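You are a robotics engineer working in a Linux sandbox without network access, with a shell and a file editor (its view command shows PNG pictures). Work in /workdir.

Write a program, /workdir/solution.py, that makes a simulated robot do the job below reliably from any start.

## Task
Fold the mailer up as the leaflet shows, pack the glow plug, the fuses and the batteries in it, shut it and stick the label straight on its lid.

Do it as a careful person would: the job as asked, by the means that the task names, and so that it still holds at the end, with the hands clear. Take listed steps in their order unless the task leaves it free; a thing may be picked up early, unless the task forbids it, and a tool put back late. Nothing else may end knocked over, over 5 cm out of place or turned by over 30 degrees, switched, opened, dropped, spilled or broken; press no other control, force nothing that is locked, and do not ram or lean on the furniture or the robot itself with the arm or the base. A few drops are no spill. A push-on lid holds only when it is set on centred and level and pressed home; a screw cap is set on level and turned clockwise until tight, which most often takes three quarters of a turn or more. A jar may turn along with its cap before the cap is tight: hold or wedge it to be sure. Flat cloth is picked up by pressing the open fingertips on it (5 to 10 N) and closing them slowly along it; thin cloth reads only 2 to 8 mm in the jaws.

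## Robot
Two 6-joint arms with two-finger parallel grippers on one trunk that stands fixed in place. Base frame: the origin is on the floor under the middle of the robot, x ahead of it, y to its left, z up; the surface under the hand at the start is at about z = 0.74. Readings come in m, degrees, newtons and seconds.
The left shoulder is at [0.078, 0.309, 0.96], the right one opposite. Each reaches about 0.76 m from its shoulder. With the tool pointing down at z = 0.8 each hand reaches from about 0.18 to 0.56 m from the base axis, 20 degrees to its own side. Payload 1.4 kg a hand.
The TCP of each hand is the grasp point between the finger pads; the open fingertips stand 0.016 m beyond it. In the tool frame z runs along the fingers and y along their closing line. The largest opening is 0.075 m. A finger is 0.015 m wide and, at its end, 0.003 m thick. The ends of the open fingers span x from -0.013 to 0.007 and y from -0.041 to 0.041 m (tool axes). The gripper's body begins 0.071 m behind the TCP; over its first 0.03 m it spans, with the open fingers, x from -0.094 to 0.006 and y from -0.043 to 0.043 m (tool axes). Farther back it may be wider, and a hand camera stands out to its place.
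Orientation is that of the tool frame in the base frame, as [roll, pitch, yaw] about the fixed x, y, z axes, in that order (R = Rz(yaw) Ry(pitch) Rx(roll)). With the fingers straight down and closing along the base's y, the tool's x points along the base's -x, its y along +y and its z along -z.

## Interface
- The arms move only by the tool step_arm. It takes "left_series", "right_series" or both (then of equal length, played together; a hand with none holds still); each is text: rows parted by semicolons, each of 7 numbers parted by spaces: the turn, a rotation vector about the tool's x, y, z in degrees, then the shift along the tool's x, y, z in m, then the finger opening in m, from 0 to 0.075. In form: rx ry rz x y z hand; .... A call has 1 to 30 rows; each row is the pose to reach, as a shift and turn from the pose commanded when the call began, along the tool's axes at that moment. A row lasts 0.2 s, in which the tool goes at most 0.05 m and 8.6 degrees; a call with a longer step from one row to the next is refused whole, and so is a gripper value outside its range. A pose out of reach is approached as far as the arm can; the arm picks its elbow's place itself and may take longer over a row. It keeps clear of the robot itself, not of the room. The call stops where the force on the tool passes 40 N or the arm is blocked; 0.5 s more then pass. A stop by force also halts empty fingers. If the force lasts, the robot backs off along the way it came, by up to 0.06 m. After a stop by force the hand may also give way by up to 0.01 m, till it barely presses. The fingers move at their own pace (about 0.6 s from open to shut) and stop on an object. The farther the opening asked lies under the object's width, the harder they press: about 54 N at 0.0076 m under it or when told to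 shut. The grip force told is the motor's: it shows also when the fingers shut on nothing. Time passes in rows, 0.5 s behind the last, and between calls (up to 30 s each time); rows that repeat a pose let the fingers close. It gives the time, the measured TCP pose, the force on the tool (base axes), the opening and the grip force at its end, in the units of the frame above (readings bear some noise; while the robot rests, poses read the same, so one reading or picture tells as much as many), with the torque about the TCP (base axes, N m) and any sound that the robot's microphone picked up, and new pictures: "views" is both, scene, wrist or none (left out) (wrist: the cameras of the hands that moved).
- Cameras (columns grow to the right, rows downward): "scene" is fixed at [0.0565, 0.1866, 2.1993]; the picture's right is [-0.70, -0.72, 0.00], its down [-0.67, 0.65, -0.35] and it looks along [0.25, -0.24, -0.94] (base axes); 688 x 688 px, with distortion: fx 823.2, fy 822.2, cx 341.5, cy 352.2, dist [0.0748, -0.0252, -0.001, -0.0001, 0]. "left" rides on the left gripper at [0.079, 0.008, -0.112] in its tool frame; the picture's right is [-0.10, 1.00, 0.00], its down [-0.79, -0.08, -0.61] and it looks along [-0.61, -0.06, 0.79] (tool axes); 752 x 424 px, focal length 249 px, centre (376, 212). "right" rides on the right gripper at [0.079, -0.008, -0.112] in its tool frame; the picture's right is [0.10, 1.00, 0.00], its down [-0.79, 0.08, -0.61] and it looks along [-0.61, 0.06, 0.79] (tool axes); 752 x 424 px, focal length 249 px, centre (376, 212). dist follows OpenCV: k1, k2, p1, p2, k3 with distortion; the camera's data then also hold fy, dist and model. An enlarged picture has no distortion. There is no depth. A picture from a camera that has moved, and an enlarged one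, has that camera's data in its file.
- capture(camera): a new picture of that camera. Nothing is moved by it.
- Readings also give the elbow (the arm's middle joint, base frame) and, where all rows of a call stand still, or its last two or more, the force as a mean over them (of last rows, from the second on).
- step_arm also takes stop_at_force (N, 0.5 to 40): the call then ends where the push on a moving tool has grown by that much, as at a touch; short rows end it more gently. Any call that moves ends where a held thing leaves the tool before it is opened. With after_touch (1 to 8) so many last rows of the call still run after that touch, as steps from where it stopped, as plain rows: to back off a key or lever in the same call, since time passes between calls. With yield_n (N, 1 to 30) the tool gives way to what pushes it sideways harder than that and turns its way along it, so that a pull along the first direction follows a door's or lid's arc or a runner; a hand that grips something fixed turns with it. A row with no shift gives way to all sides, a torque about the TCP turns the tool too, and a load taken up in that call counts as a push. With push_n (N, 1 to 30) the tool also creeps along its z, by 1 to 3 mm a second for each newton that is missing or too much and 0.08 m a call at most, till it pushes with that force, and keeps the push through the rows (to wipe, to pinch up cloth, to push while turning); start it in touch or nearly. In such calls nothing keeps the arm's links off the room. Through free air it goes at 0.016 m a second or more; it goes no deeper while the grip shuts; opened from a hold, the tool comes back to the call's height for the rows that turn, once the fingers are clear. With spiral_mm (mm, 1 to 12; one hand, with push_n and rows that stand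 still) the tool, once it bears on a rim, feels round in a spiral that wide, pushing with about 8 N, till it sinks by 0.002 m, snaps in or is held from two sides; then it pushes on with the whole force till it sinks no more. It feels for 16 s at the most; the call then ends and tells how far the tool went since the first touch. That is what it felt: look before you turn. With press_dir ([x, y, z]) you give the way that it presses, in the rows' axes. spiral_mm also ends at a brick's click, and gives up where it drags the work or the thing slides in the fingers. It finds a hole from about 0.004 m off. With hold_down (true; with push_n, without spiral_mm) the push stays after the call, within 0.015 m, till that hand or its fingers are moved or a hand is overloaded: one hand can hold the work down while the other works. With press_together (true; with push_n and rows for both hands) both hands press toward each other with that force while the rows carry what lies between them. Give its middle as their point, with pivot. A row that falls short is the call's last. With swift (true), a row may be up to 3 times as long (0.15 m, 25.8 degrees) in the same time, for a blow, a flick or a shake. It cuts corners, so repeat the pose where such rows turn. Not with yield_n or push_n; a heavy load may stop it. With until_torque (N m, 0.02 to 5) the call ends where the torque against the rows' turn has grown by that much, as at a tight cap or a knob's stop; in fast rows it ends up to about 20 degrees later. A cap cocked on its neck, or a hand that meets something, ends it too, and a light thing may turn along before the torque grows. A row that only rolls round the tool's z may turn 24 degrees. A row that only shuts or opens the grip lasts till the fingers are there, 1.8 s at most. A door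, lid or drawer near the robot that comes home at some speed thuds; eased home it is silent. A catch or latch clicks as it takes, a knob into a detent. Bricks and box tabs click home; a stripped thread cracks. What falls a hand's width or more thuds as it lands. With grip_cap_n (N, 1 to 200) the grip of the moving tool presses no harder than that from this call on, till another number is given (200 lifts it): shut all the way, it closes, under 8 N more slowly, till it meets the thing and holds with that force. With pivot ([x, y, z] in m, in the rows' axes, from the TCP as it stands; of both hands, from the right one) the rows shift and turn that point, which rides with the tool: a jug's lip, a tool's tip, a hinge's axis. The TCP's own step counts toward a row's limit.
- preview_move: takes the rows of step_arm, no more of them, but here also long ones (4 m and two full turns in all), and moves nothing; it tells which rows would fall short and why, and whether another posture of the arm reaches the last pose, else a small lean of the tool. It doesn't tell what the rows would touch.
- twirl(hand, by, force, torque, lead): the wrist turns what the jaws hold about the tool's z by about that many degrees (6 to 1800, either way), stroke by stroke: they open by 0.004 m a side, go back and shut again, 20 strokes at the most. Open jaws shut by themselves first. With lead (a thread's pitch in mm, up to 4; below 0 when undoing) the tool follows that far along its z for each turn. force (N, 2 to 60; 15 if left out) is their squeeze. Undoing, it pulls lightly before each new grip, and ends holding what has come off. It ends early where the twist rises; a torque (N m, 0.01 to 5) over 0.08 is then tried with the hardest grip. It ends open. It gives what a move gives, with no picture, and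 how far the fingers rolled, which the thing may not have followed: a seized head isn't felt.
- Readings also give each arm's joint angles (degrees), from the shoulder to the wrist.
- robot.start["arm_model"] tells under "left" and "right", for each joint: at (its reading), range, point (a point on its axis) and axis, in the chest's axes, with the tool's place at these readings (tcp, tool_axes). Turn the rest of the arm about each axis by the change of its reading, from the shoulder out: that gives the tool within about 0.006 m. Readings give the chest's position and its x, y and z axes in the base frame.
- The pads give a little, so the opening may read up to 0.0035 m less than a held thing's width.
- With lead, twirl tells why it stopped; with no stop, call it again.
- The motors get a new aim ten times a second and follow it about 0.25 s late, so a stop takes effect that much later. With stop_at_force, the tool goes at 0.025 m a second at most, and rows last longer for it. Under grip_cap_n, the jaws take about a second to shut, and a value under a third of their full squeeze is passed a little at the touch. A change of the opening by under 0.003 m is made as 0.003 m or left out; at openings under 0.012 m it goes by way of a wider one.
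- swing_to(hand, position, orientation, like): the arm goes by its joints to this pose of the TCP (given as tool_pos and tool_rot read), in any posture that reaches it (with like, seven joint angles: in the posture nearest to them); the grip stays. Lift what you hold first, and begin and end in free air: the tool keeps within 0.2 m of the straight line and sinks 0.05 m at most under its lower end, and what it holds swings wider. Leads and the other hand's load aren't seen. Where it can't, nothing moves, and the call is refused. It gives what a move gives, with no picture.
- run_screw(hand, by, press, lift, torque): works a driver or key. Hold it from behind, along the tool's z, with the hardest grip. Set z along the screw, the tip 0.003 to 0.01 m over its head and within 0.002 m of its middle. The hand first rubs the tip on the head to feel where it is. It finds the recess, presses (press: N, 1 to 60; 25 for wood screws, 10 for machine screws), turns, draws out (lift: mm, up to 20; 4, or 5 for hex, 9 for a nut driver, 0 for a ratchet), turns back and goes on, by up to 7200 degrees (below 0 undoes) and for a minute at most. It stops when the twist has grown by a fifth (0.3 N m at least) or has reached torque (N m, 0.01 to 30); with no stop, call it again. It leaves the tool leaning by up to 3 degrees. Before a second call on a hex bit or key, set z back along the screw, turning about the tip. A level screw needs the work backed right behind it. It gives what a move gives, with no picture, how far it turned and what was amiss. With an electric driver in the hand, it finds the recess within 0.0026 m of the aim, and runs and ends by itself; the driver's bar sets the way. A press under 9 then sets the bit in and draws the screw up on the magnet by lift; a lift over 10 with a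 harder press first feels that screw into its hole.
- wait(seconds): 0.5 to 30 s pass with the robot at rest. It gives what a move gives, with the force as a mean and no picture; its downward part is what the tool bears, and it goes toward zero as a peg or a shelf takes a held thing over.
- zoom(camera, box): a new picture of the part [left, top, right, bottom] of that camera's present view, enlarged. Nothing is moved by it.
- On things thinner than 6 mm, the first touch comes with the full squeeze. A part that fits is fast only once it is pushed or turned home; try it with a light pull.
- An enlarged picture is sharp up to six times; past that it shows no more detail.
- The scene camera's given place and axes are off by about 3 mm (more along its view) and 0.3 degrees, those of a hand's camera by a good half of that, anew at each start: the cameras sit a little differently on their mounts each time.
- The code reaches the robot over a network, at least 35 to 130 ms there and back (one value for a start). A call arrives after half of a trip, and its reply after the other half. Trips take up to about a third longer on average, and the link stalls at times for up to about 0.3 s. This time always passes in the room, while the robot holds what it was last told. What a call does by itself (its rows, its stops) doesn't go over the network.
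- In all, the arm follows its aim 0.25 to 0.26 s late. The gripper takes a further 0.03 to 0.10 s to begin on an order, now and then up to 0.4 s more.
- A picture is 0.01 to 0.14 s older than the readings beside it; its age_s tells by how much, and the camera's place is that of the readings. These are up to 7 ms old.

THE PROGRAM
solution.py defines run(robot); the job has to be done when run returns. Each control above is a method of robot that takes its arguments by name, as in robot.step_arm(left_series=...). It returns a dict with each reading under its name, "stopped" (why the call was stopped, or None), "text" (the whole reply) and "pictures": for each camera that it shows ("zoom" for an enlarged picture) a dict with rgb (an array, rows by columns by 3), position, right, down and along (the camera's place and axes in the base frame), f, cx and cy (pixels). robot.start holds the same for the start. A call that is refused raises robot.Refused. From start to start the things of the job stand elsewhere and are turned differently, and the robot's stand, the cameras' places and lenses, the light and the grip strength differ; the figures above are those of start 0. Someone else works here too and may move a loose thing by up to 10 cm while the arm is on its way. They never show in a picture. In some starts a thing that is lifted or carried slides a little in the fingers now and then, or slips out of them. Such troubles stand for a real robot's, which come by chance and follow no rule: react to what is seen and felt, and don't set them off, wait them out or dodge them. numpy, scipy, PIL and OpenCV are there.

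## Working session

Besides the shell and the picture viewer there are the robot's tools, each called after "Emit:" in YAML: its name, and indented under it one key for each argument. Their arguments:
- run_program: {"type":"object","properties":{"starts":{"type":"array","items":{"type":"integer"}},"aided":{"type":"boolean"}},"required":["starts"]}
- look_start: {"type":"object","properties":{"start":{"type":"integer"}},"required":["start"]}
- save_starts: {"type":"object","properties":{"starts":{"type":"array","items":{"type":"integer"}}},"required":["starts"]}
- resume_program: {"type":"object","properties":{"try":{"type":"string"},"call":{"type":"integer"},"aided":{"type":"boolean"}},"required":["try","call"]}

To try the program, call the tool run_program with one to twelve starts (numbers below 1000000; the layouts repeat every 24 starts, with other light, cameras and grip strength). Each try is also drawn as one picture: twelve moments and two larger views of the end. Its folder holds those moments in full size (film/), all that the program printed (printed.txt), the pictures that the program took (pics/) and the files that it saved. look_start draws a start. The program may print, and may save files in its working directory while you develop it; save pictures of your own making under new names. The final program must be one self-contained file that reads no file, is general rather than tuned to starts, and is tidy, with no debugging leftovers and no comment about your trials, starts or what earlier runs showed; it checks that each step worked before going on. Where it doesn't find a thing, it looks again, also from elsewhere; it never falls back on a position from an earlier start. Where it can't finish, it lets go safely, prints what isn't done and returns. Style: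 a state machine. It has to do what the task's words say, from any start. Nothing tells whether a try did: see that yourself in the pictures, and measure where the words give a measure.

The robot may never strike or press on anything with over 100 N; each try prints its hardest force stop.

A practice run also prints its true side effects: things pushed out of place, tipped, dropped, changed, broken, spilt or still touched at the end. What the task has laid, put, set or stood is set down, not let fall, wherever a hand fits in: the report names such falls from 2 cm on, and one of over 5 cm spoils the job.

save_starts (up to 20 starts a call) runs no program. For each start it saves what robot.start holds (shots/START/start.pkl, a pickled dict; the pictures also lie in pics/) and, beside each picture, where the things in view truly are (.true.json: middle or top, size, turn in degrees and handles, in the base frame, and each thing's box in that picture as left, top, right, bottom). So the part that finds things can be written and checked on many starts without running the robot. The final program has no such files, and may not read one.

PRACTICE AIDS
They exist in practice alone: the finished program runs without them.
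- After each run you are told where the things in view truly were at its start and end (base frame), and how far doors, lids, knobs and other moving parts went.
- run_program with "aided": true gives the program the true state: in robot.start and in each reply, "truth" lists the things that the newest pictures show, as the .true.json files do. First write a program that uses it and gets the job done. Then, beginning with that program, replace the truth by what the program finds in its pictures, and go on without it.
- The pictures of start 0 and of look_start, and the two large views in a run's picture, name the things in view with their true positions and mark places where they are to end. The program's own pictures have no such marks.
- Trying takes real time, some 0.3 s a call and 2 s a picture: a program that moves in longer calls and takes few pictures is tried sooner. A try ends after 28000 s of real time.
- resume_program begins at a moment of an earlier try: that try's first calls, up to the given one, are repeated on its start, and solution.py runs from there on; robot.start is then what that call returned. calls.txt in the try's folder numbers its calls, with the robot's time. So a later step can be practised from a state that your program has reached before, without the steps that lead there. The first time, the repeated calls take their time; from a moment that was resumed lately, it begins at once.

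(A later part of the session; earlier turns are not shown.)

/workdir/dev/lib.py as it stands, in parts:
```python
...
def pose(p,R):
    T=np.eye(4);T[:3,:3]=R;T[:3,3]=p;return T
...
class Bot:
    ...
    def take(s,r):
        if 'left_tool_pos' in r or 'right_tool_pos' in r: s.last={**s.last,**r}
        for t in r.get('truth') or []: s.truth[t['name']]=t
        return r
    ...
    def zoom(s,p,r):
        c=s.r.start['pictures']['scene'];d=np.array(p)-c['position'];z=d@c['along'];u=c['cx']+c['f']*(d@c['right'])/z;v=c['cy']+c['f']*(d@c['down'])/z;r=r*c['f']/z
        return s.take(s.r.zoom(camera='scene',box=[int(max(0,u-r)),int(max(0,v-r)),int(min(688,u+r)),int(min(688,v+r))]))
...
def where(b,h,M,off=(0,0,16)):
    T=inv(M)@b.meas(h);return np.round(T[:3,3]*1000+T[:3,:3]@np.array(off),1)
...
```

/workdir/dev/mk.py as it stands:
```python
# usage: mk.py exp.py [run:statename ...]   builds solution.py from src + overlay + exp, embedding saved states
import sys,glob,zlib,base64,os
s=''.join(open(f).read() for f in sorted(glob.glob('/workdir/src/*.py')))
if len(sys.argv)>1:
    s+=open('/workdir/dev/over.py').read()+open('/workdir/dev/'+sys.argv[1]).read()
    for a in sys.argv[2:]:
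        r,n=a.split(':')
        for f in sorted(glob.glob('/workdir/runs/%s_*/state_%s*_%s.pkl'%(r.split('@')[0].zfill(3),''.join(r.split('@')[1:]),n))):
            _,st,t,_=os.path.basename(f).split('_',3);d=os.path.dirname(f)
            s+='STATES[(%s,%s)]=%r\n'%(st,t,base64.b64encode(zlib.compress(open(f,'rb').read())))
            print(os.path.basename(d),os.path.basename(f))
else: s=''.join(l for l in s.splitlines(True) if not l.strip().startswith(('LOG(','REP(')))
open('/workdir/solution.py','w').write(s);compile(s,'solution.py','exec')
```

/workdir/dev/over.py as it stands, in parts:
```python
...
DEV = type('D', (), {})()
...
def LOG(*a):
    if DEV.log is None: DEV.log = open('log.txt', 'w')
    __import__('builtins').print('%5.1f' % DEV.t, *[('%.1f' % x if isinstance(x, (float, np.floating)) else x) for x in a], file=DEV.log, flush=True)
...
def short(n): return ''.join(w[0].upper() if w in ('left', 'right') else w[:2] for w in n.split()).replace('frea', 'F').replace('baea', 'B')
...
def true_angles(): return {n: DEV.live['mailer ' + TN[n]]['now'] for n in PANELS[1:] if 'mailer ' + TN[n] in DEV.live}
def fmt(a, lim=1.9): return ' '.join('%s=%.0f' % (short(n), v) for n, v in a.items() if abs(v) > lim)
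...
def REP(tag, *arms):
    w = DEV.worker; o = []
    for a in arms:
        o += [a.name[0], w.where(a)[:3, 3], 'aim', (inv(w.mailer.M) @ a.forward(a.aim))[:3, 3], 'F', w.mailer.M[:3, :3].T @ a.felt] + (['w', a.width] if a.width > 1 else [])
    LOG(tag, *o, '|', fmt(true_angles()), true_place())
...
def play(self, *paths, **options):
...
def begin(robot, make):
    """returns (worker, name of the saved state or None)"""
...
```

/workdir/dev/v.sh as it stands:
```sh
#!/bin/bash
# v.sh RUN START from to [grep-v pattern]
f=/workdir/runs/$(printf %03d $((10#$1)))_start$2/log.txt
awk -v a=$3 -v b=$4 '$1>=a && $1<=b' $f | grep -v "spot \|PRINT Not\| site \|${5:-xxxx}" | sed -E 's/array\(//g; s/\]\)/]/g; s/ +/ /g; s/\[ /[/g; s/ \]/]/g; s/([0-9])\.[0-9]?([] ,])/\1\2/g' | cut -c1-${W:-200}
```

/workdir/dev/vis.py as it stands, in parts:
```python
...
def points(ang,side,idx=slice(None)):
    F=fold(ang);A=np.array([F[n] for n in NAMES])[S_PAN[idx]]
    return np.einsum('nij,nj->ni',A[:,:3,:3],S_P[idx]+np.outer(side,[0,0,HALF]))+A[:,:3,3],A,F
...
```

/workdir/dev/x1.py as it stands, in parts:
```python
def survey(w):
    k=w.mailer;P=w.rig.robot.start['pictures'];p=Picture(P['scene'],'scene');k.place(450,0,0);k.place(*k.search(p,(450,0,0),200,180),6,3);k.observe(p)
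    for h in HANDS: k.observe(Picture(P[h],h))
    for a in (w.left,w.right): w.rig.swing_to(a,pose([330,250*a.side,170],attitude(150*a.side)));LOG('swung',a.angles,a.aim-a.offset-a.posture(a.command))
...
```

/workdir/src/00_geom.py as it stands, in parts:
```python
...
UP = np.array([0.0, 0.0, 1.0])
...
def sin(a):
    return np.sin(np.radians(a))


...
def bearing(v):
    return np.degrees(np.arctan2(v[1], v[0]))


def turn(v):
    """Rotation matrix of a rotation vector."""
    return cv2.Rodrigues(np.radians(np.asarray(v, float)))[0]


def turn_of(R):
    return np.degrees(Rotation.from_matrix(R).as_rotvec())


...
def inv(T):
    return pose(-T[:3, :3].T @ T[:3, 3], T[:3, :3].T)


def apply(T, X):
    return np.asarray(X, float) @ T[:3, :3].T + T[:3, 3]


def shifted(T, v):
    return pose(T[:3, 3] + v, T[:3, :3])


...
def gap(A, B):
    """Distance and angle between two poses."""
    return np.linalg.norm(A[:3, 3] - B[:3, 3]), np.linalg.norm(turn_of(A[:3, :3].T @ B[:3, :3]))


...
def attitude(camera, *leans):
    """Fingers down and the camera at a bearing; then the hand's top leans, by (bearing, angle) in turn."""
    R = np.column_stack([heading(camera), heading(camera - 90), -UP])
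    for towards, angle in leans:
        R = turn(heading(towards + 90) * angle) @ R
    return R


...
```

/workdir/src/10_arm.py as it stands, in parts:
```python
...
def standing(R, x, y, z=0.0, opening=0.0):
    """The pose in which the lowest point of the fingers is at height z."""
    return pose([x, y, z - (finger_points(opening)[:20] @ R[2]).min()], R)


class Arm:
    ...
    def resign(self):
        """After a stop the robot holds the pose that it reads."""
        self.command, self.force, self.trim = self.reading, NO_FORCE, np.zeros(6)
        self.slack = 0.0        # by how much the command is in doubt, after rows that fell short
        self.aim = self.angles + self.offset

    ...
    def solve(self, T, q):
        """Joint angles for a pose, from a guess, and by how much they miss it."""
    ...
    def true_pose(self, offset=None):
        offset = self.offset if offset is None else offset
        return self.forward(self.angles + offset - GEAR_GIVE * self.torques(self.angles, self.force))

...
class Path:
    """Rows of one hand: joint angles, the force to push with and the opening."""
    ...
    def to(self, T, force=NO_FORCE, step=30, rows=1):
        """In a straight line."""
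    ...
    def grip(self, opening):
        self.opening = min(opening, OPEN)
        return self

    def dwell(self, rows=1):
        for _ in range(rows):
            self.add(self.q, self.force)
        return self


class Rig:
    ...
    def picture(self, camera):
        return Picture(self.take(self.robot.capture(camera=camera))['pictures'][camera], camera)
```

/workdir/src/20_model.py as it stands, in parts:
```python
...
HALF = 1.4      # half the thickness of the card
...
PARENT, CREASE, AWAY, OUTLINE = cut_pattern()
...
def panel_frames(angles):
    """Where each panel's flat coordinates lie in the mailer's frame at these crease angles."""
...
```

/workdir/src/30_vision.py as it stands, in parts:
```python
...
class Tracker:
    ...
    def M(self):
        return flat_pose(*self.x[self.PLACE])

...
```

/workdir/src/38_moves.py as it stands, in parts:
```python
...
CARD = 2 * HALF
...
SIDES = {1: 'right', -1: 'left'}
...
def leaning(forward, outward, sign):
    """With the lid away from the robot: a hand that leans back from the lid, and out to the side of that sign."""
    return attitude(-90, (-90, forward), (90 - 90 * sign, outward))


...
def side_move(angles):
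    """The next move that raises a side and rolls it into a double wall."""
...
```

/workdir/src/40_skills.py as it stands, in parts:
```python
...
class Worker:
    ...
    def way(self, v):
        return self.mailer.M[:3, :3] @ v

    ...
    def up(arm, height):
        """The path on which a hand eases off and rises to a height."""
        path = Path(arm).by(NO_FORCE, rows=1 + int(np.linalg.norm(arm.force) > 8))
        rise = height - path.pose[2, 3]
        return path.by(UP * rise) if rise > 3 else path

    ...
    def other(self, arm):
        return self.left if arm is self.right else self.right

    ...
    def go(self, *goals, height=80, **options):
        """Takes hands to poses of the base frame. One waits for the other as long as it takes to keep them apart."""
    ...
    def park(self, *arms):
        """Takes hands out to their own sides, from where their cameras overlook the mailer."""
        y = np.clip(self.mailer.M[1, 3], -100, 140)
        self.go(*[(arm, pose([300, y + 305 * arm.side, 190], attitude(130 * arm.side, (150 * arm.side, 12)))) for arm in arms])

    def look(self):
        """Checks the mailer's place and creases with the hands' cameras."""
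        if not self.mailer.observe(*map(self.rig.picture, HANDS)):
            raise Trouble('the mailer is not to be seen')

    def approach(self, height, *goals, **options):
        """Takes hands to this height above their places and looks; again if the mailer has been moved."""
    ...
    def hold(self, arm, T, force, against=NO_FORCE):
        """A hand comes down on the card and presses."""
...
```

View /workdir/dev/a.png

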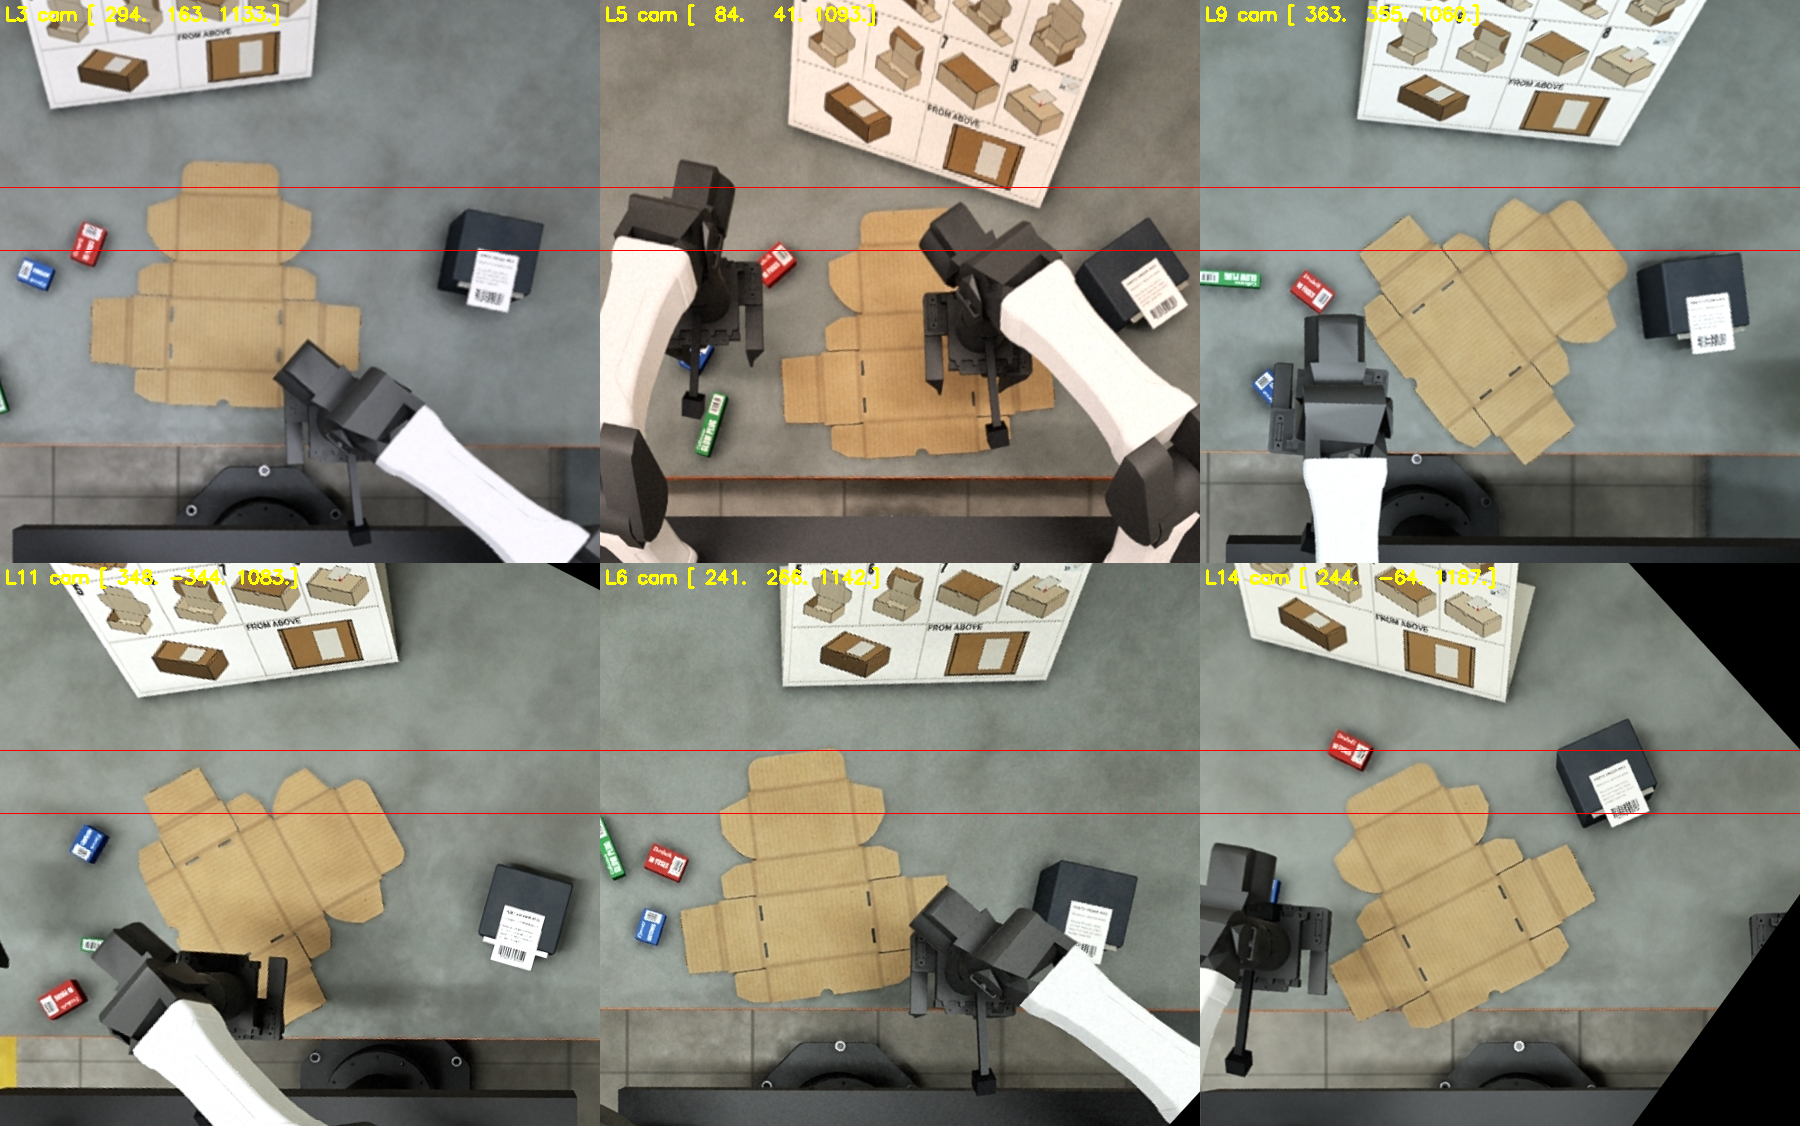

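```bash
cd /workdir && cat > dev/x16.py <<'EOF'
def experiment(robot):
    w,name=begin(robot,Job)
    w.survey()
    for arm,spot,lean in ((w.left,(0,0),22),(w.left,(0,168),36),(w.left,(-186,0),10),(w.left,(0,225),40),(w.right,(0,0),36)):
      try:
        p=apply(w.mailer.M,[*spot,CARD]);home=bearing(arm.points[0]-p);T=standing(attitude(home+50*arm.side,(home,lean)),*p)
        w.park(w.other(arm));w.go((arm,shifted(T,UP*60)));w.look()
        w.rig.play(Path(arm).grip(0).to(shifted(T,UP*8),rows=3).to(T,-UP*2,rows=2))
        LOG(arm.name,'r',np.linalg.norm((p-arm.points[0])[:2]),'q',arm.angles)
        for F in (8,12,16,20,23,26,29,32):
            try: w.rig.play(Path(arm).to(T,-UP*F,rows=2).dwell(2))
            except Trouble: LOG('  at',F);break
            last=(F,arm.felt.copy(),'lag',arm.solve(arm.command,arm.angles)[0]-arm.angles,(arm.command-arm.reading)[:3,3],gap(arm.command,arm.reading)[1])
        LOG('  last',*last)
        w.rig.play(w.up(arm,80));arm.slack=1;w.park(arm)
      except Trouble as t: LOG(t)
EOF
python3 dev/mk.py x16.py
```

```text
(no output)
```

Emit:
run_program:
  starts: [27]
  aided: true

```text
start 27: the program ran to its end; ended at 109 s after 70 calls; force stops 0; side effects: none; picture: runs/064_start27/film.png
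truly, at the start (base frame, m): mailer middle [0.463, 0.122, 0.741], turned -92.0 degrees; glow plug middle [0.383, 0.494, 0.749], turned -162.0 degrees; mailer inside top [0.467, 0.122, 0.743], turned -92.0 degrees; fuses middle [0.605, 0.341, 0.748], turned -20.0 degrees; batteries middle [0.557, 0.425, 0.748], turned 69.0 degrees; label middle [0.534, -0.277, 0.815], turned -101.0 degrees; mailer right front ear middle [0.375, 0.01, 0.741], turned to -0.0 degrees (shut 90.0, open 0.0); mailer front wall middle [0.377, 0.125, 0.741], turned to 0.0 degrees (shut 90.0, open 0.0); mailer right outer wall middle [0.459, 0.0, 0.741], turned to -0.0 degrees (shut 90.0, open 0.0); mailer right wall top middle [0.458, -0.032, 0.741], turned to 0.0 degrees (shut 90.0, open 0.0); mailer right inner wall middle [0.457, -0.064, 0.741], turned to 0.0 degrees (shut 90.0, open 0.0); mailer left front ear middle [0.382, 0.24, 0.741], turned to -0.0 degrees (shut 90.0, open 0.0); mailer right back ear middle [0.543, 0.005, 0.741], turned to 0.0 degrees (shut 90.0, open 0.0); mailer back wall middle [0.548, 0.12, 0.741], turned to -0.0 degrees (shut 90.0, open 0.0); mailer left outer wall middle [0.466, 0.245, 0.741], turned to -0.0 degrees (shut 90.0, open 0.0); mailer left wall top middle [0.467, 0.277, 0.741], turned to 0.0 degrees (shut 90.0, open 0.0)
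truly, at the end (base frame, m): mailer middle [0.466, 0.128, 0.742], turned -92.0 degrees; glow plug middle [0.383, 0.494, 0.749], turned -162.0 degrees; mailer inside top [0.47, 0.128, 0.743], turned -92.0 degrees; fuses middle [0.605, 0.341, 0.748], turned -20.0 degrees; batteries middle [0.557, 0.425, 0.748], turned 69.0 degrees; label middle [0.534, -0.277, 0.815], turned -101.0 degrees; mailer right inner wall middle [0.459, -0.059, 0.742], turned to -0.0 degrees (shut 90.0, open 0.0); mailer left front ear middle [0.387, 0.246, 0.742], turned to 0.0 degrees (shut 90.0, open 0.0); mailer left inner wall middle [0.473, 0.314, 0.742], turned to 0.3 degrees (shut 90.0, open 0.0); mailer right front ear middle [0.378, 0.016, 0.742], turned to 0.0 degrees (shut 90.0, open 0.0); mailer right wall top middle [0.46, -0.027, 0.742], turned to -0.0 degrees (shut 90.0, open 0.0); mailer left wall top middle [0.472, 0.282, 0.742], turned to -0.2 degrees (shut 90.0, open 0.0); mailer right outer wall middle [0.462, 0.005, 0.742], turned to 0.0 degrees (shut 90.0, open 0.0); mailer left outer wall middle [0.471, 0.25, 0.742], turned to 0.0 degrees (shut 90.0, open 0.0); label feeder middle [0.574, -0.285, 0.777], turned -101.0 degrees; mailer front wall middle [0.381, 0.131, 0.742], turned to 0.0 degrees (shut 90.0, open 0.0)
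truly, parts that move: mailer right front ear turns from 90 (shut) to 0 (open) degrees: -0 at the start, -0 to -0 on the way, 0 at the end; mailer front wall turns from 90 (shut) to 0 (open) degrees: 0 at the start, 0 to 0 on the way, 0 at the end; mailer right outer wall turns from 90 (shut) to 0 (open) degrees: -0 at the start, -0 to -0 on the way, 0 at the end; mailer right wall top turns from 90 (shut) to 0 (open) degrees: 0 at the start, 0 to 0 on the way, -0 at the end; mailer right inner wall turns from 90 (shut) to 0 (open) degrees: 0 at the start, 0 to 0 on the way, -0 at the end; mailer left front ear turns from 90 (shut) to 0 (open) degrees: -0 at the start, -0 to -0 on the way, 0 at the end; mailer right back ear turns from 90 (shut) to 0 (open) degrees: 0 at the start, 0 to 0 on the way, 0 at the end; mailer back wall turns from 90 (shut) to 0 (open) degrees: -0 at the start, -0 to -0 on the way, -0 at the end
```

```bash
cd /workdir && grep -v "see\|spot" runs/064_start27/log.txt | cut -c1-220
```

```text
 12.1 left r 436.7 q [ 18.6  38.8 108.   12.2  87.3  48.4]
 23.6 STOPPED stopped in row 4 (left hand): the arm was blocked (hand on something outside); the commanded pose is now the measured one
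 23.6   at 32
 23.6   last 29 [-0.8  2.6 33. ] lag [ 0.2  9.5  5.2  7.1  5.3 -1.5] [-106.9   52.2  -75.9] 22.4
 29.0 RESYNC left 1 [-2.5  1.1  0.6]
 36.7 left r 598.5 q [13.5 60.6 70.9 13.1 87.3 49.5]
 42.9 STOPPED stopped in row 4 (left hand): the arm was blocked (hand on something outside); the commanded pose is now the measured one
 42.9   at 20
 42.9   last 16 [-6.1  1.5 22.7] lag [-0.2  7.9  4.5  7.5  3.2 -2.1] [ -95.    35.9 -107.9] 20.3
 48.3 RESYNC left 1 [0.  0.9 5.4]
 56.0 left r 407.3 q [ -6.1  41.9 100.2  28.7  89.2  48.1]
 67.4   last 32 [ 1.6  2.1 34.5] lag [ 0.4  9.6  5.3  0.8  5.2 -1.2] [-90.7   5.4 -70.9] 16.7
 73.6 RESYNC left 1 [0.1 1.  1.4]
 81.1 left r 652.4 q [12.7 71.4 51.2 17.9 87.5 50.4]
 84.5 STOPPED stopped in row 4 (left hand): the arm was blocked (hand on something outside); the commanded pose is now the measured one
 84.5   at 12
 84.5   last 8 [-4.9  0.9 10.9] lag [-0.1  5.6  1.2  4.6  1.1 -0.5] [-47.4  15.1 -76.4] 11.4
 90.1 RESYNC left 1 [ 1.6 -0.2  3.2]
 97.0 right r 582.8 q [43.4 56.3 79.   7.8 88.2 50.9]
103.2 STOPPED stopped in row 4 (right hand): the arm was blocked (hand on something outside); the commanded pose is now the measured one
103.2   at 20
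103.2   last 16 [-2.5 -4.  23.1] lag [ 0.8  8.   3.1  8.6  3.4 -2.4] [ -66.4  -69.7 -103.5] 20.2
107.9 RESYNC right 1 [ 0.8  3.2 -0.5]
```

```bash
cd /workdir && cat > dev/x13.py <<'EOF'
def experiment(robot):
    w,name=begin(robot,Job)
    move=side_move(w.angles);panel=move.bend.panel;sign=move.sign
    arm,holder=w.hand[move.sign],w.hand[-move.sign]
    away=AWAY[panel];edge=away*214.7
    w.approach(80,(holder,move.held),(arm,pose(edge+away*12+UP*60,leaning(0,0,sign))))
    w.hold(holder,move.held,22,away*6)
    def ang():
        T=true_angles();return apply(panel_frames({**w.angles,**T})[panel],edge)[2]-HALF
    def attempt(mode,lean,N,down=3.5,T=2.5,rows=2):
        R=leaning(0,lean,sign);opening=0 if mode=='outer' else 44
        side=R[:,1]*np.sign(R[:,1]@away)
        def at(h,gapp=0):
            p=edge+away*gapp+UP*h
            return w.at(pose(p+(side*3 if mode=='outer' else -side*opening/2)+UP*max(0,sin(lean))*(6 if mode=='outer' else 3),R))
        A=w.way(away)
        w.rig.play(Path(arm).grip(opening).to(shifted(at(0,12),UP*25),rows=4).to(shifted(at(0,12),UP*8)).to(at(0,12),-UP*down,rows=3).to(at(0),-UP*down-A*N,rows=4).dwell())
        e=(arm.true_pose()-at(0))[:3,3];F=arm.felt.copy();z0=arm.true_pose()[2,3];e2=np.clip(e,-6,6)
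        w.rig.play(Path(arm).to(shifted(at(12),e2),-A*N*.9+UP*(T*.75-N*.2),rows=rows).dwell())
        a=ang();z=arm.true_pose()[2,3]-z0;F2=arm.felt.copy();d=(arm.true_pose()-at(0))[:3,3]@A
        LOG(mode,'lean',lean,'N',N,'down',down,'| e %.0f %.0f F %.0f %.0f'%(e@A,e[2],F@A,F[2]),'| edge',a,'z',z,'d %.0f F %.0f %.0f'%(d,F2@A,F2[2]),'OK' if a>5 else '')
        w.rig.play(Path(arm).to(arm.true_pose(),rows=3).to(shifted(at(0,14),UP*25),rows=2))
        if ang()>.6: LOG('   left',ang(),fmt(true_angles()))
    for v in [('outer',1,13),('pad',7,13),('outer',1,13),('pad',7,13),('outer',1,9),('pad',7,9),('pad',12,13),('outer',-5,13),('pad',7,9,2),('pad',7,13,6),('outer',1,13),('pad',7,13),('pad',12,9),('outer',1,13)]:
        try: attempt(*v)
        except Trouble as t: LOG(v,t);break
EOF
python3 dev/mk.py x13.py 56@55:take_stock248
```

```text
056_start55 state_55_3198_take_stock248.pkl
```

Emit:
resume_program:
  try: "056_start55"
  call: 248
  aided: true

```text
start 55: the program ran to its end; ended at 369 s after 24 calls; force stops 1, the hardest at 40 N; side effects: order mailer right inner is still touched; picture: runs/065_start55/film.png
truly, at the start (base frame, m): mailer middle [0.54, 0.047, 0.741], turned 91.0 degrees; glow plug middle [0.742, 0.394, 0.749], turned 34.0 degrees; mailer inside top [0.536, 0.047, 0.743], turned 91.0 degrees; fuses middle [0.532, 0.533, 0.748], turned -133.0 degrees; batteries middle [0.464, 0.328, 0.748], turned -53.0 degrees; label middle [0.489, -0.276, 0.815], turned -121.0 degrees; mailer tuck flap middle [0.291, 0.043, 0.741], turned to -0.0 degrees (shut 90.0, open 0.0); mailer left lid wing middle [0.372, -0.059, 0.741], turned to 0.0 degrees (shut 90.0, open 0.0); mailer lid middle [0.371, 0.045,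 0.741], turned to -0.0 degrees (shut 90.0, open 0.0); mailer right lid wing middle [0.368, 0.148, 0.741], turned to 0.0 degrees (shut 90.0, open 0.0); mailer right back ear middle [0.454, 0.161, 0.741], turned to 0.0 degrees (shut 90.0, open 0.0); mailer left back ear middle [0.458, -0.069, 0.741], turned to 0.0 degrees (shut 90.0, open 0.0); mailer back wall middle [0.455, 0.046, 0.741], turned to -0.0 degrees (shut 90.0, open 0.0); mailer right inner wall middle [0.537, 0.234, 0.741], turned to 0.0 degrees (shut 90.0, open 0.0); mailer right wall top middle [0.538, 0.202, 0.741], turned to 0.0 degrees (shut 90.0, open 0.0); mailer right outer wall middle [0.538, 0.17, 0.741], turned to -0.0 degrees (shut 90.0, open 0.0)
truly, at the end (base frame, m): mailer middle [0.413, 0.139, 0.741], turned -89.0 degrees; glow plug middle [0.742, 0.394, 0.749], turned 34.0 degrees; mailer inside top [0.417, 0.139, 0.743], turned -89.0 degrees; fuses middle [0.532, 0.533, 0.748], turned -133.0 degrees; batteries middle [0.531, 0.413, 0.748], turned -57.0 degrees; label middle [0.489, -0.276, 0.815], turned -121.0 degrees; mailer right inner wall middle [0.416, -0.048, 0.743], turned to 1.1 degrees (shut 90.0, open 0.0); mailer right wall top middle [0.416, -0.016, 0.742], turned to 1.0 degrees (shut 90.0, open 0.0); mailer front wall middle [0.348, 0.138, 0.769], turned to 73.0 degrees (shut 90.0, open 0.0); mailer left front ear middle [0.371, 0.229, 0.775], turned to 87.2 degrees (shut 90.0, open 0.0); mailer right outer wall middle [0.415, 0.016, 0.742], turned to 0.3 degrees (shut 90.0, open 0.0); mailer left outer wall middle [0.412, 0.261, 0.742], turned to 0.1 degrees (shut 90.0, open 0.0); mailer left back ear middle [0.462, 0.232, 0.778], turned to 82.9 degrees (shut 90.0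, open 0.0); mailer back wall middle [0.485, 0.14, 0.766], turned to 58.8 degrees (shut 90.0, open 0.0); mailer right front ear middle [0.374, 0.045, 0.775], turned to 82.7 degrees (shut 90.0, open 0.0); mailer right back ear middle [0.464, 0.046, 0.778], turned to 83.0 degrees (shut 90.0, open 0.0)
truly, parts that move: mailer tuck flap turns from 90 (shut) to 0 (open) degrees: -0 at the start, -0 to 37.7 on the way, 17.4 at the end; mailer left lid wing turns from 90 (shut) to 0 (open) degrees: 0 at the start, 0 to 0 on the way, 0 at the end; mailer lid turns from 90 (shut) to 0 (open) degrees: -0 at the start, -0.5 to 13.8 on the way, -0.5 at the end; mailer right lid wing turns from 90 (shut) to 0 (open) degrees: 0 at the start, 0 to 0.2 on the way, 0.2 at the end; mailer right back ear turns from 90 (shut) to 0 (open) degrees: 0 at the start, -1.2 to 146.1 on the way, 83 at the end; mailer left back ear turns from 90 (shut) to 0 (open) degrees: 0 at the start, -1.2 to 143.4 on the way, 82.9 at the end; mailer back wall turns from 90 (shut) to 0 (open) degrees: -0 at the start, -0 to 134.9 on the way, 58.8 at the end; mailer right inner wall turns from 90 (shut) to 0 (open) degrees: 0 at the start, 0 to 6.7 on the way, 1.1 at the end
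```

```bash
cd /workdir && grep -v "see\|spot" runs/065_start55/log.txt | cut -c1-220
```

```text
321.5 resumed (55, 3198) take_stock248
327.4 hold l [-37.6 -17.1   5.3] aim [-35.   -2.    6.5] F [-7.1 -7.5 25.5] | fr=73 ba=59 RF=83 LF=87 LB=83 @411,139,-89 t0
332.1 outer lean 1 N 13 down 3.5 | e -3 1 F 15 3 | edge 9.9 z 11.3 d -4 F 11 -1 OK
333.8    left 3.7 fr=73 ba=59 RF=83 LF=87 LB=83
338.4 pad lean 7 N 13 down 3.5 | e -3 1 F 13 2 | edge 11.8 z 9.3 d -4 F 8 -0 OK
340.2    left 3.7 fr=73 ba=59 RF=83 LF=87 LB=83
344.8 outer lean 1 N 13 down 3.5 | e -2 0 F 15 3 | edge 13.9 z 12.2 d -4 F 8 -1 OK
346.5    left 2.4 fr=73 ba=59 RF=83 LF=87 LB=83
351.1 pad lean 7 N 13 down 3.5 | e -3 1 F 13 3 | edge 9.2 z 7.7 d -3 F 8 -2 OK
352.8    left 4.1 fr=73 ba=59 RF=83 LF=87 LB=83
357.4 outer lean 1 N 9 down 3.5 | e -1 1 F 12 4 | edge 13.7 z 11.1 d -3 F 5 -0 OK
359.1    left 2.4 fr=73 ba=59 RF=83 LF=87 LB=83
363.7 pad lean 7 N 9 down 3.5 | e -2 1 F 11 3 | edge 12.9 z 11.3 d -3 F 5 -2 OK
365.4    left 3.2 fr=73 ba=59 RF=83 LF=87 LB=83
368.6 STOPPED stopped in row 12 (left hand): the force on the tool passed its limit at 40 N (the readings are from after the stop); the commanded pose is now the measured one
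368.6 ('pad', 12, 13) stopped in row 12 (left hand): the force on the tool passed its limit at 40 N (the readings are from after the stop); the commanded pose is now the measured one
```

```bash
cd /workdir && awk '$2>=383 && $2<=400 || $3>=383 && $3<=400' runs/056_start55/calls.txt | cut -c1-120 | head; cat > dev/x15.py <<'EOF'
def experiment(robot):
    w,name=begin(robot,Job);arm=w.right;sign=1
    w.rig.take(robot.start);arm.resign();arm.opening=0;H0=w.where(arm);REP('start',arm)
    def rock(P,z,D,Q,far=-24):
        H=w.where(arm);T=pose([H0[0,3]+3,H[1,3],z],leaning(31,0,sign))
        w.rig.play(Path(arm).to(arm.true_pose()).grip(arm.width+4).dwell().to(w.at(T),rows=2).dwell())
        w.rig.play(Path(arm).grip(0).dwell(4),grip_cap_n=P);REP('P %d z %d D %d Q %d'%(P,z,D,Q),arm)
        H=w.where(arm);A=np.array([H[0,3]+sign*4,H[1,3],58])
        for lean in range(-6,far-1,-6):
            Q_=turn([0,sign*lean,0])
            w.rig.play(Path(arm).to(w.at(pose(A+Q_@(H[:3,3]-A),Q_@H[:3,:3])),w.way([-sign*Q,0,-D]),rows=2).dwell())
            REP('   lean %d (%.0f) clicks %d'%(lean,sign*turn_of(w.where(arm)[:3,:3]@H[:3,:3].T)[1],w.rig.clicks),arm)
            if w.rig.clicks: return True
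        w.rig.play(Path(arm).to(w.at(H),rows=3));REP('   back',arm)
    for v in [(14,22,10,2),(25,22,10,2),(14,12,12,2),(25,12,12,2),(40,12,16,2)]:
        if rock(*v): break
EOF
python3 dev/mk.py x15.py 56@55:take_stock273
```

```text
287 385.2 s step_arm
288 388.7 s step_arm
289 389.7 s step_arm
290 391.5 s step_arm
291 393.3 s step_arm
292 395.2 s step_arm
293 398.3 s step_arm
294 399.3 s step_arm
056_start55 state_55_3549_take_stock273.pkl
```

Emit:
resume_program:
  try: "056_start55"
  call: 288
  aided: true

```text
start 55: the program ran to its end; ended at 447 s after 36 calls; force stops 0; side effects: order mailer right side is still touched; order mailer right inner is still touched; order mailer left front ear is still touched; picture: runs/066_start55/film.png
truly, at the start (base frame, m): mailer middle [0.54, 0.047, 0.741], turned 91.0 degrees; glow plug middle [0.742, 0.394, 0.749], turned 34.0 degrees; mailer inside top [0.536, 0.047, 0.743], turned 91.0 degrees; fuses middle [0.532, 0.533, 0.748], turned -133.0 degrees; batteries middle [0.464, 0.328, 0.748], turned -53.0 degrees; label middle [0.489, -0.276, 0.815], turned -121.0 degrees; mailer tuck flap middle [0.291, 0.043, 0.741], turned to -0.0 degrees (shut 90.0, open 0.0); mailer left lid wing middle [0.372, -0.059, 0.741], turned to 0.0 degrees (shut 90.0, open 0.0); mailer lid middle [0.371, 0.045, 0.741], turned to -0.0 degrees (shut 90.0, open 0.0); mailer right lid wing middle [0.368, 0.148, 0.741], turned to 0.0 degrees (shut 90.0, open 0.0); mailer right back ear middle [0.454, 0.161, 0.741], turned to 0.0 degrees (shut 90.0, open 0.0); mailer left back ear middle [0.458, -0.069, 0.741], turned to 0.0 degrees (shut 90.0, open 0.0); mailer back wall middle [0.455, 0.046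, 0.741], turned to -0.0 degrees (shut 90.0, open 0.0); mailer right inner wall middle [0.537, 0.234, 0.741], turned to 0.0 degrees (shut 90.0, open 0.0); mailer right wall top middle [0.538, 0.202, 0.741], turned to 0.0 degrees (shut 90.0, open 0.0); mailer right outer wall middle [0.538, 0.17, 0.741], turned to -0.0 degrees (shut 90.0, open 0.0)
truly, at the end (base frame, m): mailer middle [0.426, 0.137, 0.741], turned -91.0 degrees; glow plug middle [0.742, 0.394, 0.749], turned 34.0 degrees; mailer inside top [0.43, 0.137, 0.743], turned -91.0 degrees; fuses middle [0.532, 0.533, 0.748], turned -133.0 degrees; batteries middle [0.531, 0.413, 0.748], turned -57.0 degrees; label middle [0.489, -0.276, 0.815], turned -121.0 degrees; mailer right outer wall middle [0.425, 0.044, 0.771], turned to 90.4 degrees (shut 90.0, open 0.0); mailer right inner wall middle [0.425, 0.05, 0.774], turned to 118.5 degrees (shut 90.0, open 0.0); mailer right front ear middle [0.392, 0.048, 0.771], turned to 89.9 degrees (shut 90.0, open 0.0); mailer right wall top middle [0.425, 0.047, 0.801], turned to 61.1 degrees (shut 90.0, open 0.0); mailer left front ear middle [0.393, 0.235, 0.771], turned to 73.1 degrees (shut 90.0, open 0.0); mailer right back ear middle [0.461, 0.047, 0.772], turned to 89.9 degrees (shut 90.0, open 0.0); mailer left back ear middle [0.463, 0.23, 0.772], turned to 81.9 degrees (shut 90.0, open 0.0); mailer left outer wall middle [0.428, 0.26, 0.742], turned to 0.1 degrees (shut 90.0, open 0.0); mailer left wall top middle [0.428, 0.292, 0.742], turned to -0.0 degrees (shut 90.0, open 0.0); mailer left lid wing middle [0.5, 0.24, 0.854], turned to 0.0 degrees (shut 90.0, open 0.0)
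truly, parts that move: mailer tuck flap turns from 90 (shut) to 0 (open) degrees: -0 at the start, -0 to -0 on the way, -0 at the end; mailer left lid wing turns from 90 (shut) to 0 (open) degrees: 0 at the start, 0 to 0 on the way, 0 at the end; mailer lid turns from 90 (shut) to 0 (open) degrees: -0 at the start, -0.8 to -0 on the way, -0.8 at the end; mailer right lid wing turns from 90 (shut) to 0 (open) degrees: 0 at the start, 0 to 0 on the way, 0 at the end; mailer right back ear turns from 90 (shut) to 0 (open) degrees: 0 at the start, 0 to 90.1 on the way, 89.9 at the end; mailer left back ear turns from 90 (shut) to 0 (open) degrees: 0 at the start, 0 to 84.3 on the way, 81.9 at the end; mailer back wall turns from 90 (shut) to 0 (open) degrees: -0 at the start, -0 to 87.8 on the way, 82.1 at the end; mailer right inner wall turns from 90 (shut) to 0 (open) degrees: 0 at the start, 0 to 118.5 on the way, 118.5 at the end
```

```bash
cd /workdir && W=190 dev/v.sh 66 55 0 9999 see
```

```text
388 resumed (55, 3549) take_stock273
388 start r [85 7 28] aim [85 7 28] F [4 -3 1] w 8 | RF=90 RB=90 Rou=90 Rto=61 Rin=118 LF=82 LB=81 @420,137,-89 t1
388 !hands 15 row 0/5
388 !card 1 row 3 r:right front ear 5
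390 !hands 17 row 0/4
392 P 14 z 22 D 10 Q 2 r [86 10 26] aim [88 7 22] F [-0 -0 1] w 8 | RF=90 RB=90 Rou=90 Rto=62 Rin=118 LF=81 LB=80 @420,137,-89 t0
392 !hands 6 row 1/3
393 lean -6 (-5) clicks 0 r [82 12 26] aim [90 10 26] F [8 -2 13] w 11 | RF=90 RB=90 Rou=90 Rto=66 Rin=114 LF=83 LB=82 @423,138,-88 t0
393 !hands 4 row 0/3
395 lean -12 (-10) clicks 0 r [84 12 26] aim [93 10 26] F [8 -1 11] w 15 | RF=90 RB=90 Rou=90 Rto=66 Rin=114 LF=83 LB=82 @423,138,-88 t0
395 !hands 3 row 1/3
396 lean -18 (-16) clicks 0 r [86 12 25] aim [96 10 26] F [10 -3 12] w 19 | RF=90 RB=90 Rou=90 Rto=66 Rin=114 LF=83 LB=82 @423,138,-88 t0
396 !hands 3 row 1/3
398 lean -24 (-21) clicks 0 r [88 12 25] aim [100 10 27] F [4 0 11] w 23 | RF=90 RB=90 Rou=90 Rto=66 Rin=114 LF=83 LB=82 @423,138,-88 t0
398 !hands 2 row 1/4
400 STOPPED stopped in row 4 (right hand): the held thing left the tool; the commanded pose is now the measured one
401 back r [90 4 18] aim [86 10 26] F [-3 1 -2] w 9 | RF=90 RB=90 Rou=90 Rto=62 Rin=118 LF=81 LB=82 @422,135,-88 t1
401 !hands 12 row 0/5
401 !card -1 row 2 r:right front ear 5
403 !hands 17 row 0/4
405 P 25 z 22 D 10 Q 2 r [90 2 15] aim [88 4 22] F [-4 3 0] w 8 | RF=90 RB=90 Rou=90 Rto=62 Rin=118 LF=80 LB=82 @421,134,-89 t0
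405 !hands 3 row 1/3
407 lean -6 (-2) clicks 0 r [81 1 13] aim [95 2 15] F [5 -1 10] w 9 | RF=90 RB=90 Rou=90 Rto=64 Rin=115 LF=87 LB=83 @422,140,-89 t0
407 !hands 3 row 1/3
408 lean -12 (-4) clicks 0 r [67 1 13] aim [99 2 15] F [7 -3 7] w 9 | fr=92 RF=90 RB=90 Rou=90 Rto=65 Rin=114 LF=109 LB=83 @424,156,-89 t0
408 !hands 4 row 1/3
410 lean -18 (-6) clicks 0 r [58 4 18] aim [104 2 16] F [7 -3 10] w 10 | fr=92 RF=90 RB=90 Rou=90 Rto=66 Rin=114 LF=125 LB=83 @427,165,-89 t2
410 !hands 2 row 0/3
410 !card 0 row 1 r:right front ear 3
411 lean -24 (-10) clicks 0 r [56 4 19] aim [108 2 17] F [8 -3 9] w 13 | fr=92 ba=86 RF=90 RB=90 Rou=90 Rto=67 Rin=113 LF=132 LB=83 Lou=2 @428,170,-90 t2
411 !hands 4 row 1/4
413 back r [93 2 12] aim [90 2 15] F [-4 2 -0] w 8 | RF=90 RB=90 Rou=90 Rto=62 Rin=118 LF=80 LB=83 @422,131,-90 t0
413 !hands 14 row 3/5
413 !card -1 row 3 r:right front ear 5
415 !hands 14 row 0/4
417 P 14 z 12 D 12 Q 2 r [91 0 11] aim [88 2 12] F [-1 2 0] w 8 | RF=90 RB=90 Rou=90 Rto=62 Rin=118 LF=79 LB=81 @422,131,-90 t0
417 !hands 3 row 1/3
417 !card 1 row 1 r:right front ear 3
418 lean -6 (-2) clicks 0 r [85 2 10] aim [96 0 11] F [8 -2 11] w 9 | RF=90 RB=90 Rou=90 Rto=64 Rin=116 LF=81 LB=82 @423,135,-89 t0
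418 !hands 3 row 0/3
418 !card -0 row 1 r:right front ear 3
419 lean -12 (-4) clicks 0 r [74 3 11] aim [101 0 11] F [10 -3 11] w 10 | RF=90 RB=90 Rou=90 Rto=64 Rin=115 LF=91 LB=82 @427,148,-89 t0
419 !hands 3 row 1/3
419 !card -1 row 1 r:right front ear 3
420 lean -18 (-8) clicks 0 r [72 4 12] aim [106 0 12] F [7 -1 12] w 14 | fr=92 RF=90 RB=90 Rou=90 Rto=64 Rin=115 LF=96 LB=82 @428,152,-89 t0
420 !hands 1 row 1/3
420 !card -1 row 0 r:right front ear 3
422 lean -24 (-13) clicks 0 r [74 4 13] aim [110 0 13] F [7 -2 12] w 18 | fr=92 RF=90 RB=90 Rou=90 Rto=63 Rin=116 LF=98 LB=82 @429,153,-89 t0
422 !hands 1 row 1/4
422 !card -1 row 0 r:right front ear 4
424 back r [94 1 11] aim [91 0 11] F [-3 2 0] w 9 | RF=90 RB=90 Rou=90 Rto=62 Rin=117 LF=87 LB=78 @421,130,-89 t0
424 !hands 13 row 3/5
424 !card -1 row 3 r:right front ear 5
426 !hands 13 row 0/4
428 P 25 z 12 D 12 Q 2 r [91 0 11] aim [88 1 12] F [-1 3 0] w 8 | RF=90 RB=90 Rou=90 Rto=61 Rin=118 LF=91 LB=78 @422,130,-89 t0
428 !hands 5 row 1/3
428 !card 0 row 1 r:right front ear 3
429 lean -6 (-2) clicks 0 r [82 1 11] aim [96 0 11] F [7 -3 11] w 9 | RF=90 RB=90 Rou=90 Rto=63 Rin=116 LF=102 LB=82 @423,139,-89 t0
429 !hands 4 row 0/3
429 !card -1 row 1 r:right front ear 3
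431 lean -12 (-3) clicks 0 r [70 2 11] aim [101 0 11] F [7 -1 10] w 9 | RF=90 RB=90 Rou=90 Rto=64 Rin=116 LF=121 LB=82 @427,152,-90 t0
431 !hands 3 row 1/3
431 !card -1 row 0 r:right front ear 3
433 lean -18 (-5) clicks 0 r [61 4 11] aim [106 0 12] F [6 -2 10] w 11 | fr=85 RF=90 RB=90 Rou=90 Rto=64 Rin=115 LF=124 LB=82 @430,162,-90 t0
433 !hands 1 row 0/3
433 !card -1 row 0 r:right front ear 3
434 lean -24 (-8) clicks 0 r [55 6 15] aim [111 0 13] F [4 -0 11] w 13 | fr=85 ba=82 RF=90 RB=90 Rou=90 Rto=64 Rin=115 LF=132 LB=82 @432,170,-90 t1
434 !hands 1 row 0/4
434 !card -1 row 0 r:right front ear 4
436 back r [89 1 11] aim [91 0 11] F [-4 1 -1] w 8 | RF=90 RB=90 Rou=90 Rto=61 Rin=118 LF=86 LB=82 @423,135,-90 t0
436 !hands 12 row 0/5
436 !card -1 row 3 r:right front ear 5
438 !hands 13 row 0/4
439 P 40 z 12 D 16 Q 2 r [90 2 11] aim [88 1 12] F [-2 1 0] w 8 | RF=90 RB=90 Rou=90 Rto=62 Rin=118 LF=86 LB=82 @422,135,-89 t0
439 !hands 6 row 0/3
441 lean -6 (-3) clicks 0 r [83 1 11] aim [95 2 11] F [8 -5 16] w 9 | RF=90 RB=90 Rou=90 Rto=64 Rin=115 LF=86 LB=82 @424,137,-89 t0
441 !hands 4 row 1/3
442 lean -12 (-3) clicks 0 r [72 5 11] aim [99 2 11] F [10 -2 15] w 9 | RF=90 RB=90 Rou=90 Rto=65 Rin=115 LF=93 LB=82 @429,148,-89 t0
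442 !hands 6 row 0/3
442 !card 0 row 1 r:right front ear 3
443 lean -18 (-5) clicks 0 r [60 9 12] aim [104 2 12] F [11 -3 14] w 10 | fr=86 RF=90 RB=90 Rou=90 Rto=64 Rin=116 LF=106 LB=82 @435,162,-90 t0
443 !hands 3 row 0/3
443 !card -1 row 1 r:right front ear 3
444 lean -24 (-7) clicks 0 r [53 11 18] aim [109 2 13] F [12 -3 16] w 10 | fr=86 ba=82 RF=90 RB=90 Rou=90 Rto=65 Rin=115 LF=123 LB=82 Lou=2 @438,169,-91 t2
444 !hands 3 row 0/4
444 !card 0 row 0 r:right front ear 4
446 back r [88 4 11] aim [90 2 11] F [-4 2 -0] w 8 | RF=90 RB=90 Rou=90 Rto=61 Rin=118 LF=73 LB=82 @426,137,-91 t0
```

```bash
cd /workdir && cat > dev/x15.py <<'EOF'
def TAB(tag,sign=1):
    w=DEV.worker;T=true_angles();A={**w.angles,**T};F=panel_frames(A);s=SIDES[sign]
    tab=apply(F[s+' inner'],[sign*217.7,0,0]);g=[]
    for ear,t in (('front',-1),('back',1)):
        P=apply(inv(F[s+' top'])@F[s+' %s ear'%ear],[[sign*118,t*111,0],[sign*95,t*112.6,0]]);g.append(P[:,2].min())
    arm=w.hand[sign]
    LOG(tag,'tab x %.2f z %.2f'%(abs(tab[0]),tab[2]),'ear gap',np.array(g),'w %.1f'%arm.width,'tip',w.where(arm)[:3,3],'F',w.mailer.M[:3,:3].T@arm.felt,*['%s=%.1f'%(short(k),T[k]) for k in ('front','back',s+' outer',s+' top',s+' inner') if k in T],'clicks',w.rig.clicks)
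def experiment(robot):
    w,name=begin(robot,Job);arm=w.right;sign=1
    w.rig.take(robot.start);arm.resign();arm.opening=0;H0=w.where(arm)
    for c in ('scene','left','right'):
        w.rig.picture(c);LOG(c,list(true_angles()));TAB('start')
    w.rig.picture('left')
    w.rig.play(Path(arm).to(arm.true_pose()).grip(arm.width+4).dwell(2));TAB('opened')
    w.rig.play(Path(arm).grip(0).dwell(4),grip_cap_n=10);TAB('10N')
    H=w.where(arm);A=np.array([H[0,3]+sign*4,H[1,3],58])
    Q_=turn([0,-8,0]);w.rig.play(Path(arm).to(w.at(pose(A+Q_@(H[:3,3]-A),Q_@H[:3,:3])),w.way([0,0,-12]),rows=2).dwell());TAB('rocked')
    for c in ('scene','right'):
        w.rig.picture(c);TAB(c)
    robot.zoom(camera='left',box=[226,40,526,240])
EOF
python3 dev/mk.py x15.py 56@55:take_stock273
```

```text
056_start55 state_55_3549_take_stock273.pkl
```

Emit:
resume_program:
  try: "056_start55"
  call: 288
  aided: true

```text
start 55: the program ran to its end; ended at 395 s after 10 calls; force stops 0; side effects: order mailer right side is still touched; order mailer right inner is still touched; order mailer left front ear is still touched; order mailer left back ear is still touched; picture: runs/067_start55/film.png
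truly, at the start (base frame, m): mailer middle [0.54, 0.047, 0.741], turned 91.0 degrees; glow plug middle [0.742, 0.394, 0.749], turned 34.0 degrees; mailer inside top [0.536, 0.047, 0.743], turned 91.0 degrees; fuses middle [0.532, 0.533, 0.748], turned -133.0 degrees; batteries middle [0.464, 0.328, 0.748], turned -53.0 degrees; label middle [0.489, -0.276, 0.815], turned -121.0 degrees; mailer tuck flap middle [0.291, 0.043, 0.741], turned to -0.0 degrees (shut 90.0, open 0.0); mailer left lid wing middle [0.372, -0.059, 0.741], turned to 0.0 degrees (shut 90.0, open 0.0); mailer lid middle [0.371, 0.045, 0.741], turned to -0.0 degrees (shut 90.0, open 0.0); mailer right lid wing middle [0.368, 0.148, 0.741], turned to 0.0 degrees (shut 90.0, open 0.0); mailer right back ear middle [0.454, 0.161, 0.741], turned to 0.0 degrees (shut 90.0, open 0.0); mailer left back ear middle [0.458, -0.069, 0.741], turned to 0.0 degrees (shut 90.0, open 0.0); mailer back wall middle [0.455, 0.046, 0.741], turned to -0.0 degrees (shut 90.0, open 0.0); mailer right inner wall middle [0.537, 0.234, 0.741], turned to 0.0 degrees (shut 90.0, open 0.0); mailer right wall top middle [0.538, 0.202, 0.741], turned to 0.0 degrees (shut 90.0, open 0.0); mailer right outer wall middle [0.538, 0.17, 0.741], turned to -0.0 degrees (shut 90.0, open 0.0)
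truly, at the end (base frame, m): mailer middle [0.421, 0.137, 0.741], turned -88.0 degrees; glow plug middle [0.742, 0.394, 0.749], turned 34.0 degrees; mailer inside top [0.425, 0.137, 0.743], turned -88.0 degrees; fuses middle [0.532, 0.533, 0.748], turned -133.0 degrees; batteries middle [0.531, 0.413, 0.748], turned -57.0 degrees; label middle [0.489, -0.276, 0.815], turned -121.0 degrees; mailer right inner wall middle [0.424, 0.05, 0.774], turned to 117.0 degrees (shut 90.0, open 0.0); mailer right outer wall middle [0.424, 0.044, 0.771], turned to 90.4 degrees (shut 90.0, open 0.0); mailer right wall top middle [0.424, 0.048, 0.801], turned to 62.7 degrees (shut 90.0, open 0.0); mailer right front ear middle [0.393, 0.047, 0.769], turned to 90.0 degrees (shut 90.0, open 0.0); mailer right back ear middle [0.456, 0.048, 0.77], turned to 90.0 degrees (shut 90.0, open 0.0); mailer left front ear middle [0.388, 0.23, 0.769], turned to 81.2 degrees (shut 90.0, open 0.0); mailer left back ear middle [0.452, 0.232, 0.77], turned to 80.6 degrees (shut 90.0, open 0.0); mailer left outer wall middle [0.418, 0.26, 0.742], turned to 0.9 degrees (shut 90.0, open 0.0); mailer left lid wing middle [0.479, 0.242, 0.855], turned to 0.0 degrees (shut 90.0, open 0.0); mailer right lid wing middle [0.485, 0.036, 0.855], turned to 0.2 degrees (shut 90.0, open 0.0)
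truly, parts that move: mailer tuck flap turns from 90 (shut) to 0 (open) degrees: -0 at the start, -0 to -0 on the way, -0 at the end; mailer left lid wing turns from 90 (shut) to 0 (open) degrees: 0 at the start, 0 to 0 on the way, 0 at the end; mailer lid turns from 90 (shut) to 0 (open) degrees: -0 at the start, -0 to -0 on the way, -0 at the end; mailer right lid wing turns from 90 (shut) to 0 (open) degrees: 0 at the start, 0 to 0.2 on the way, 0.2 at the end; mailer right back ear turns from 90 (shut) to 0 (open) degrees: 0 at the start, 0 to 90 on the way, 90 at the end; mailer left back ear turns from 90 (shut) to 0 (open) degrees: 0 at the start, 0 to 80.9 on the way, 80.6 at the end; mailer back wall turns from 90 (shut) to 0 (open) degrees: -0 at the start, -0 to -0 on the way, -0 at the end; mailer right inner wall turns from 90 (shut) to 0 (open) degrees: 0 at the start, 0 to 118.4 on the way, 117 at the end
```

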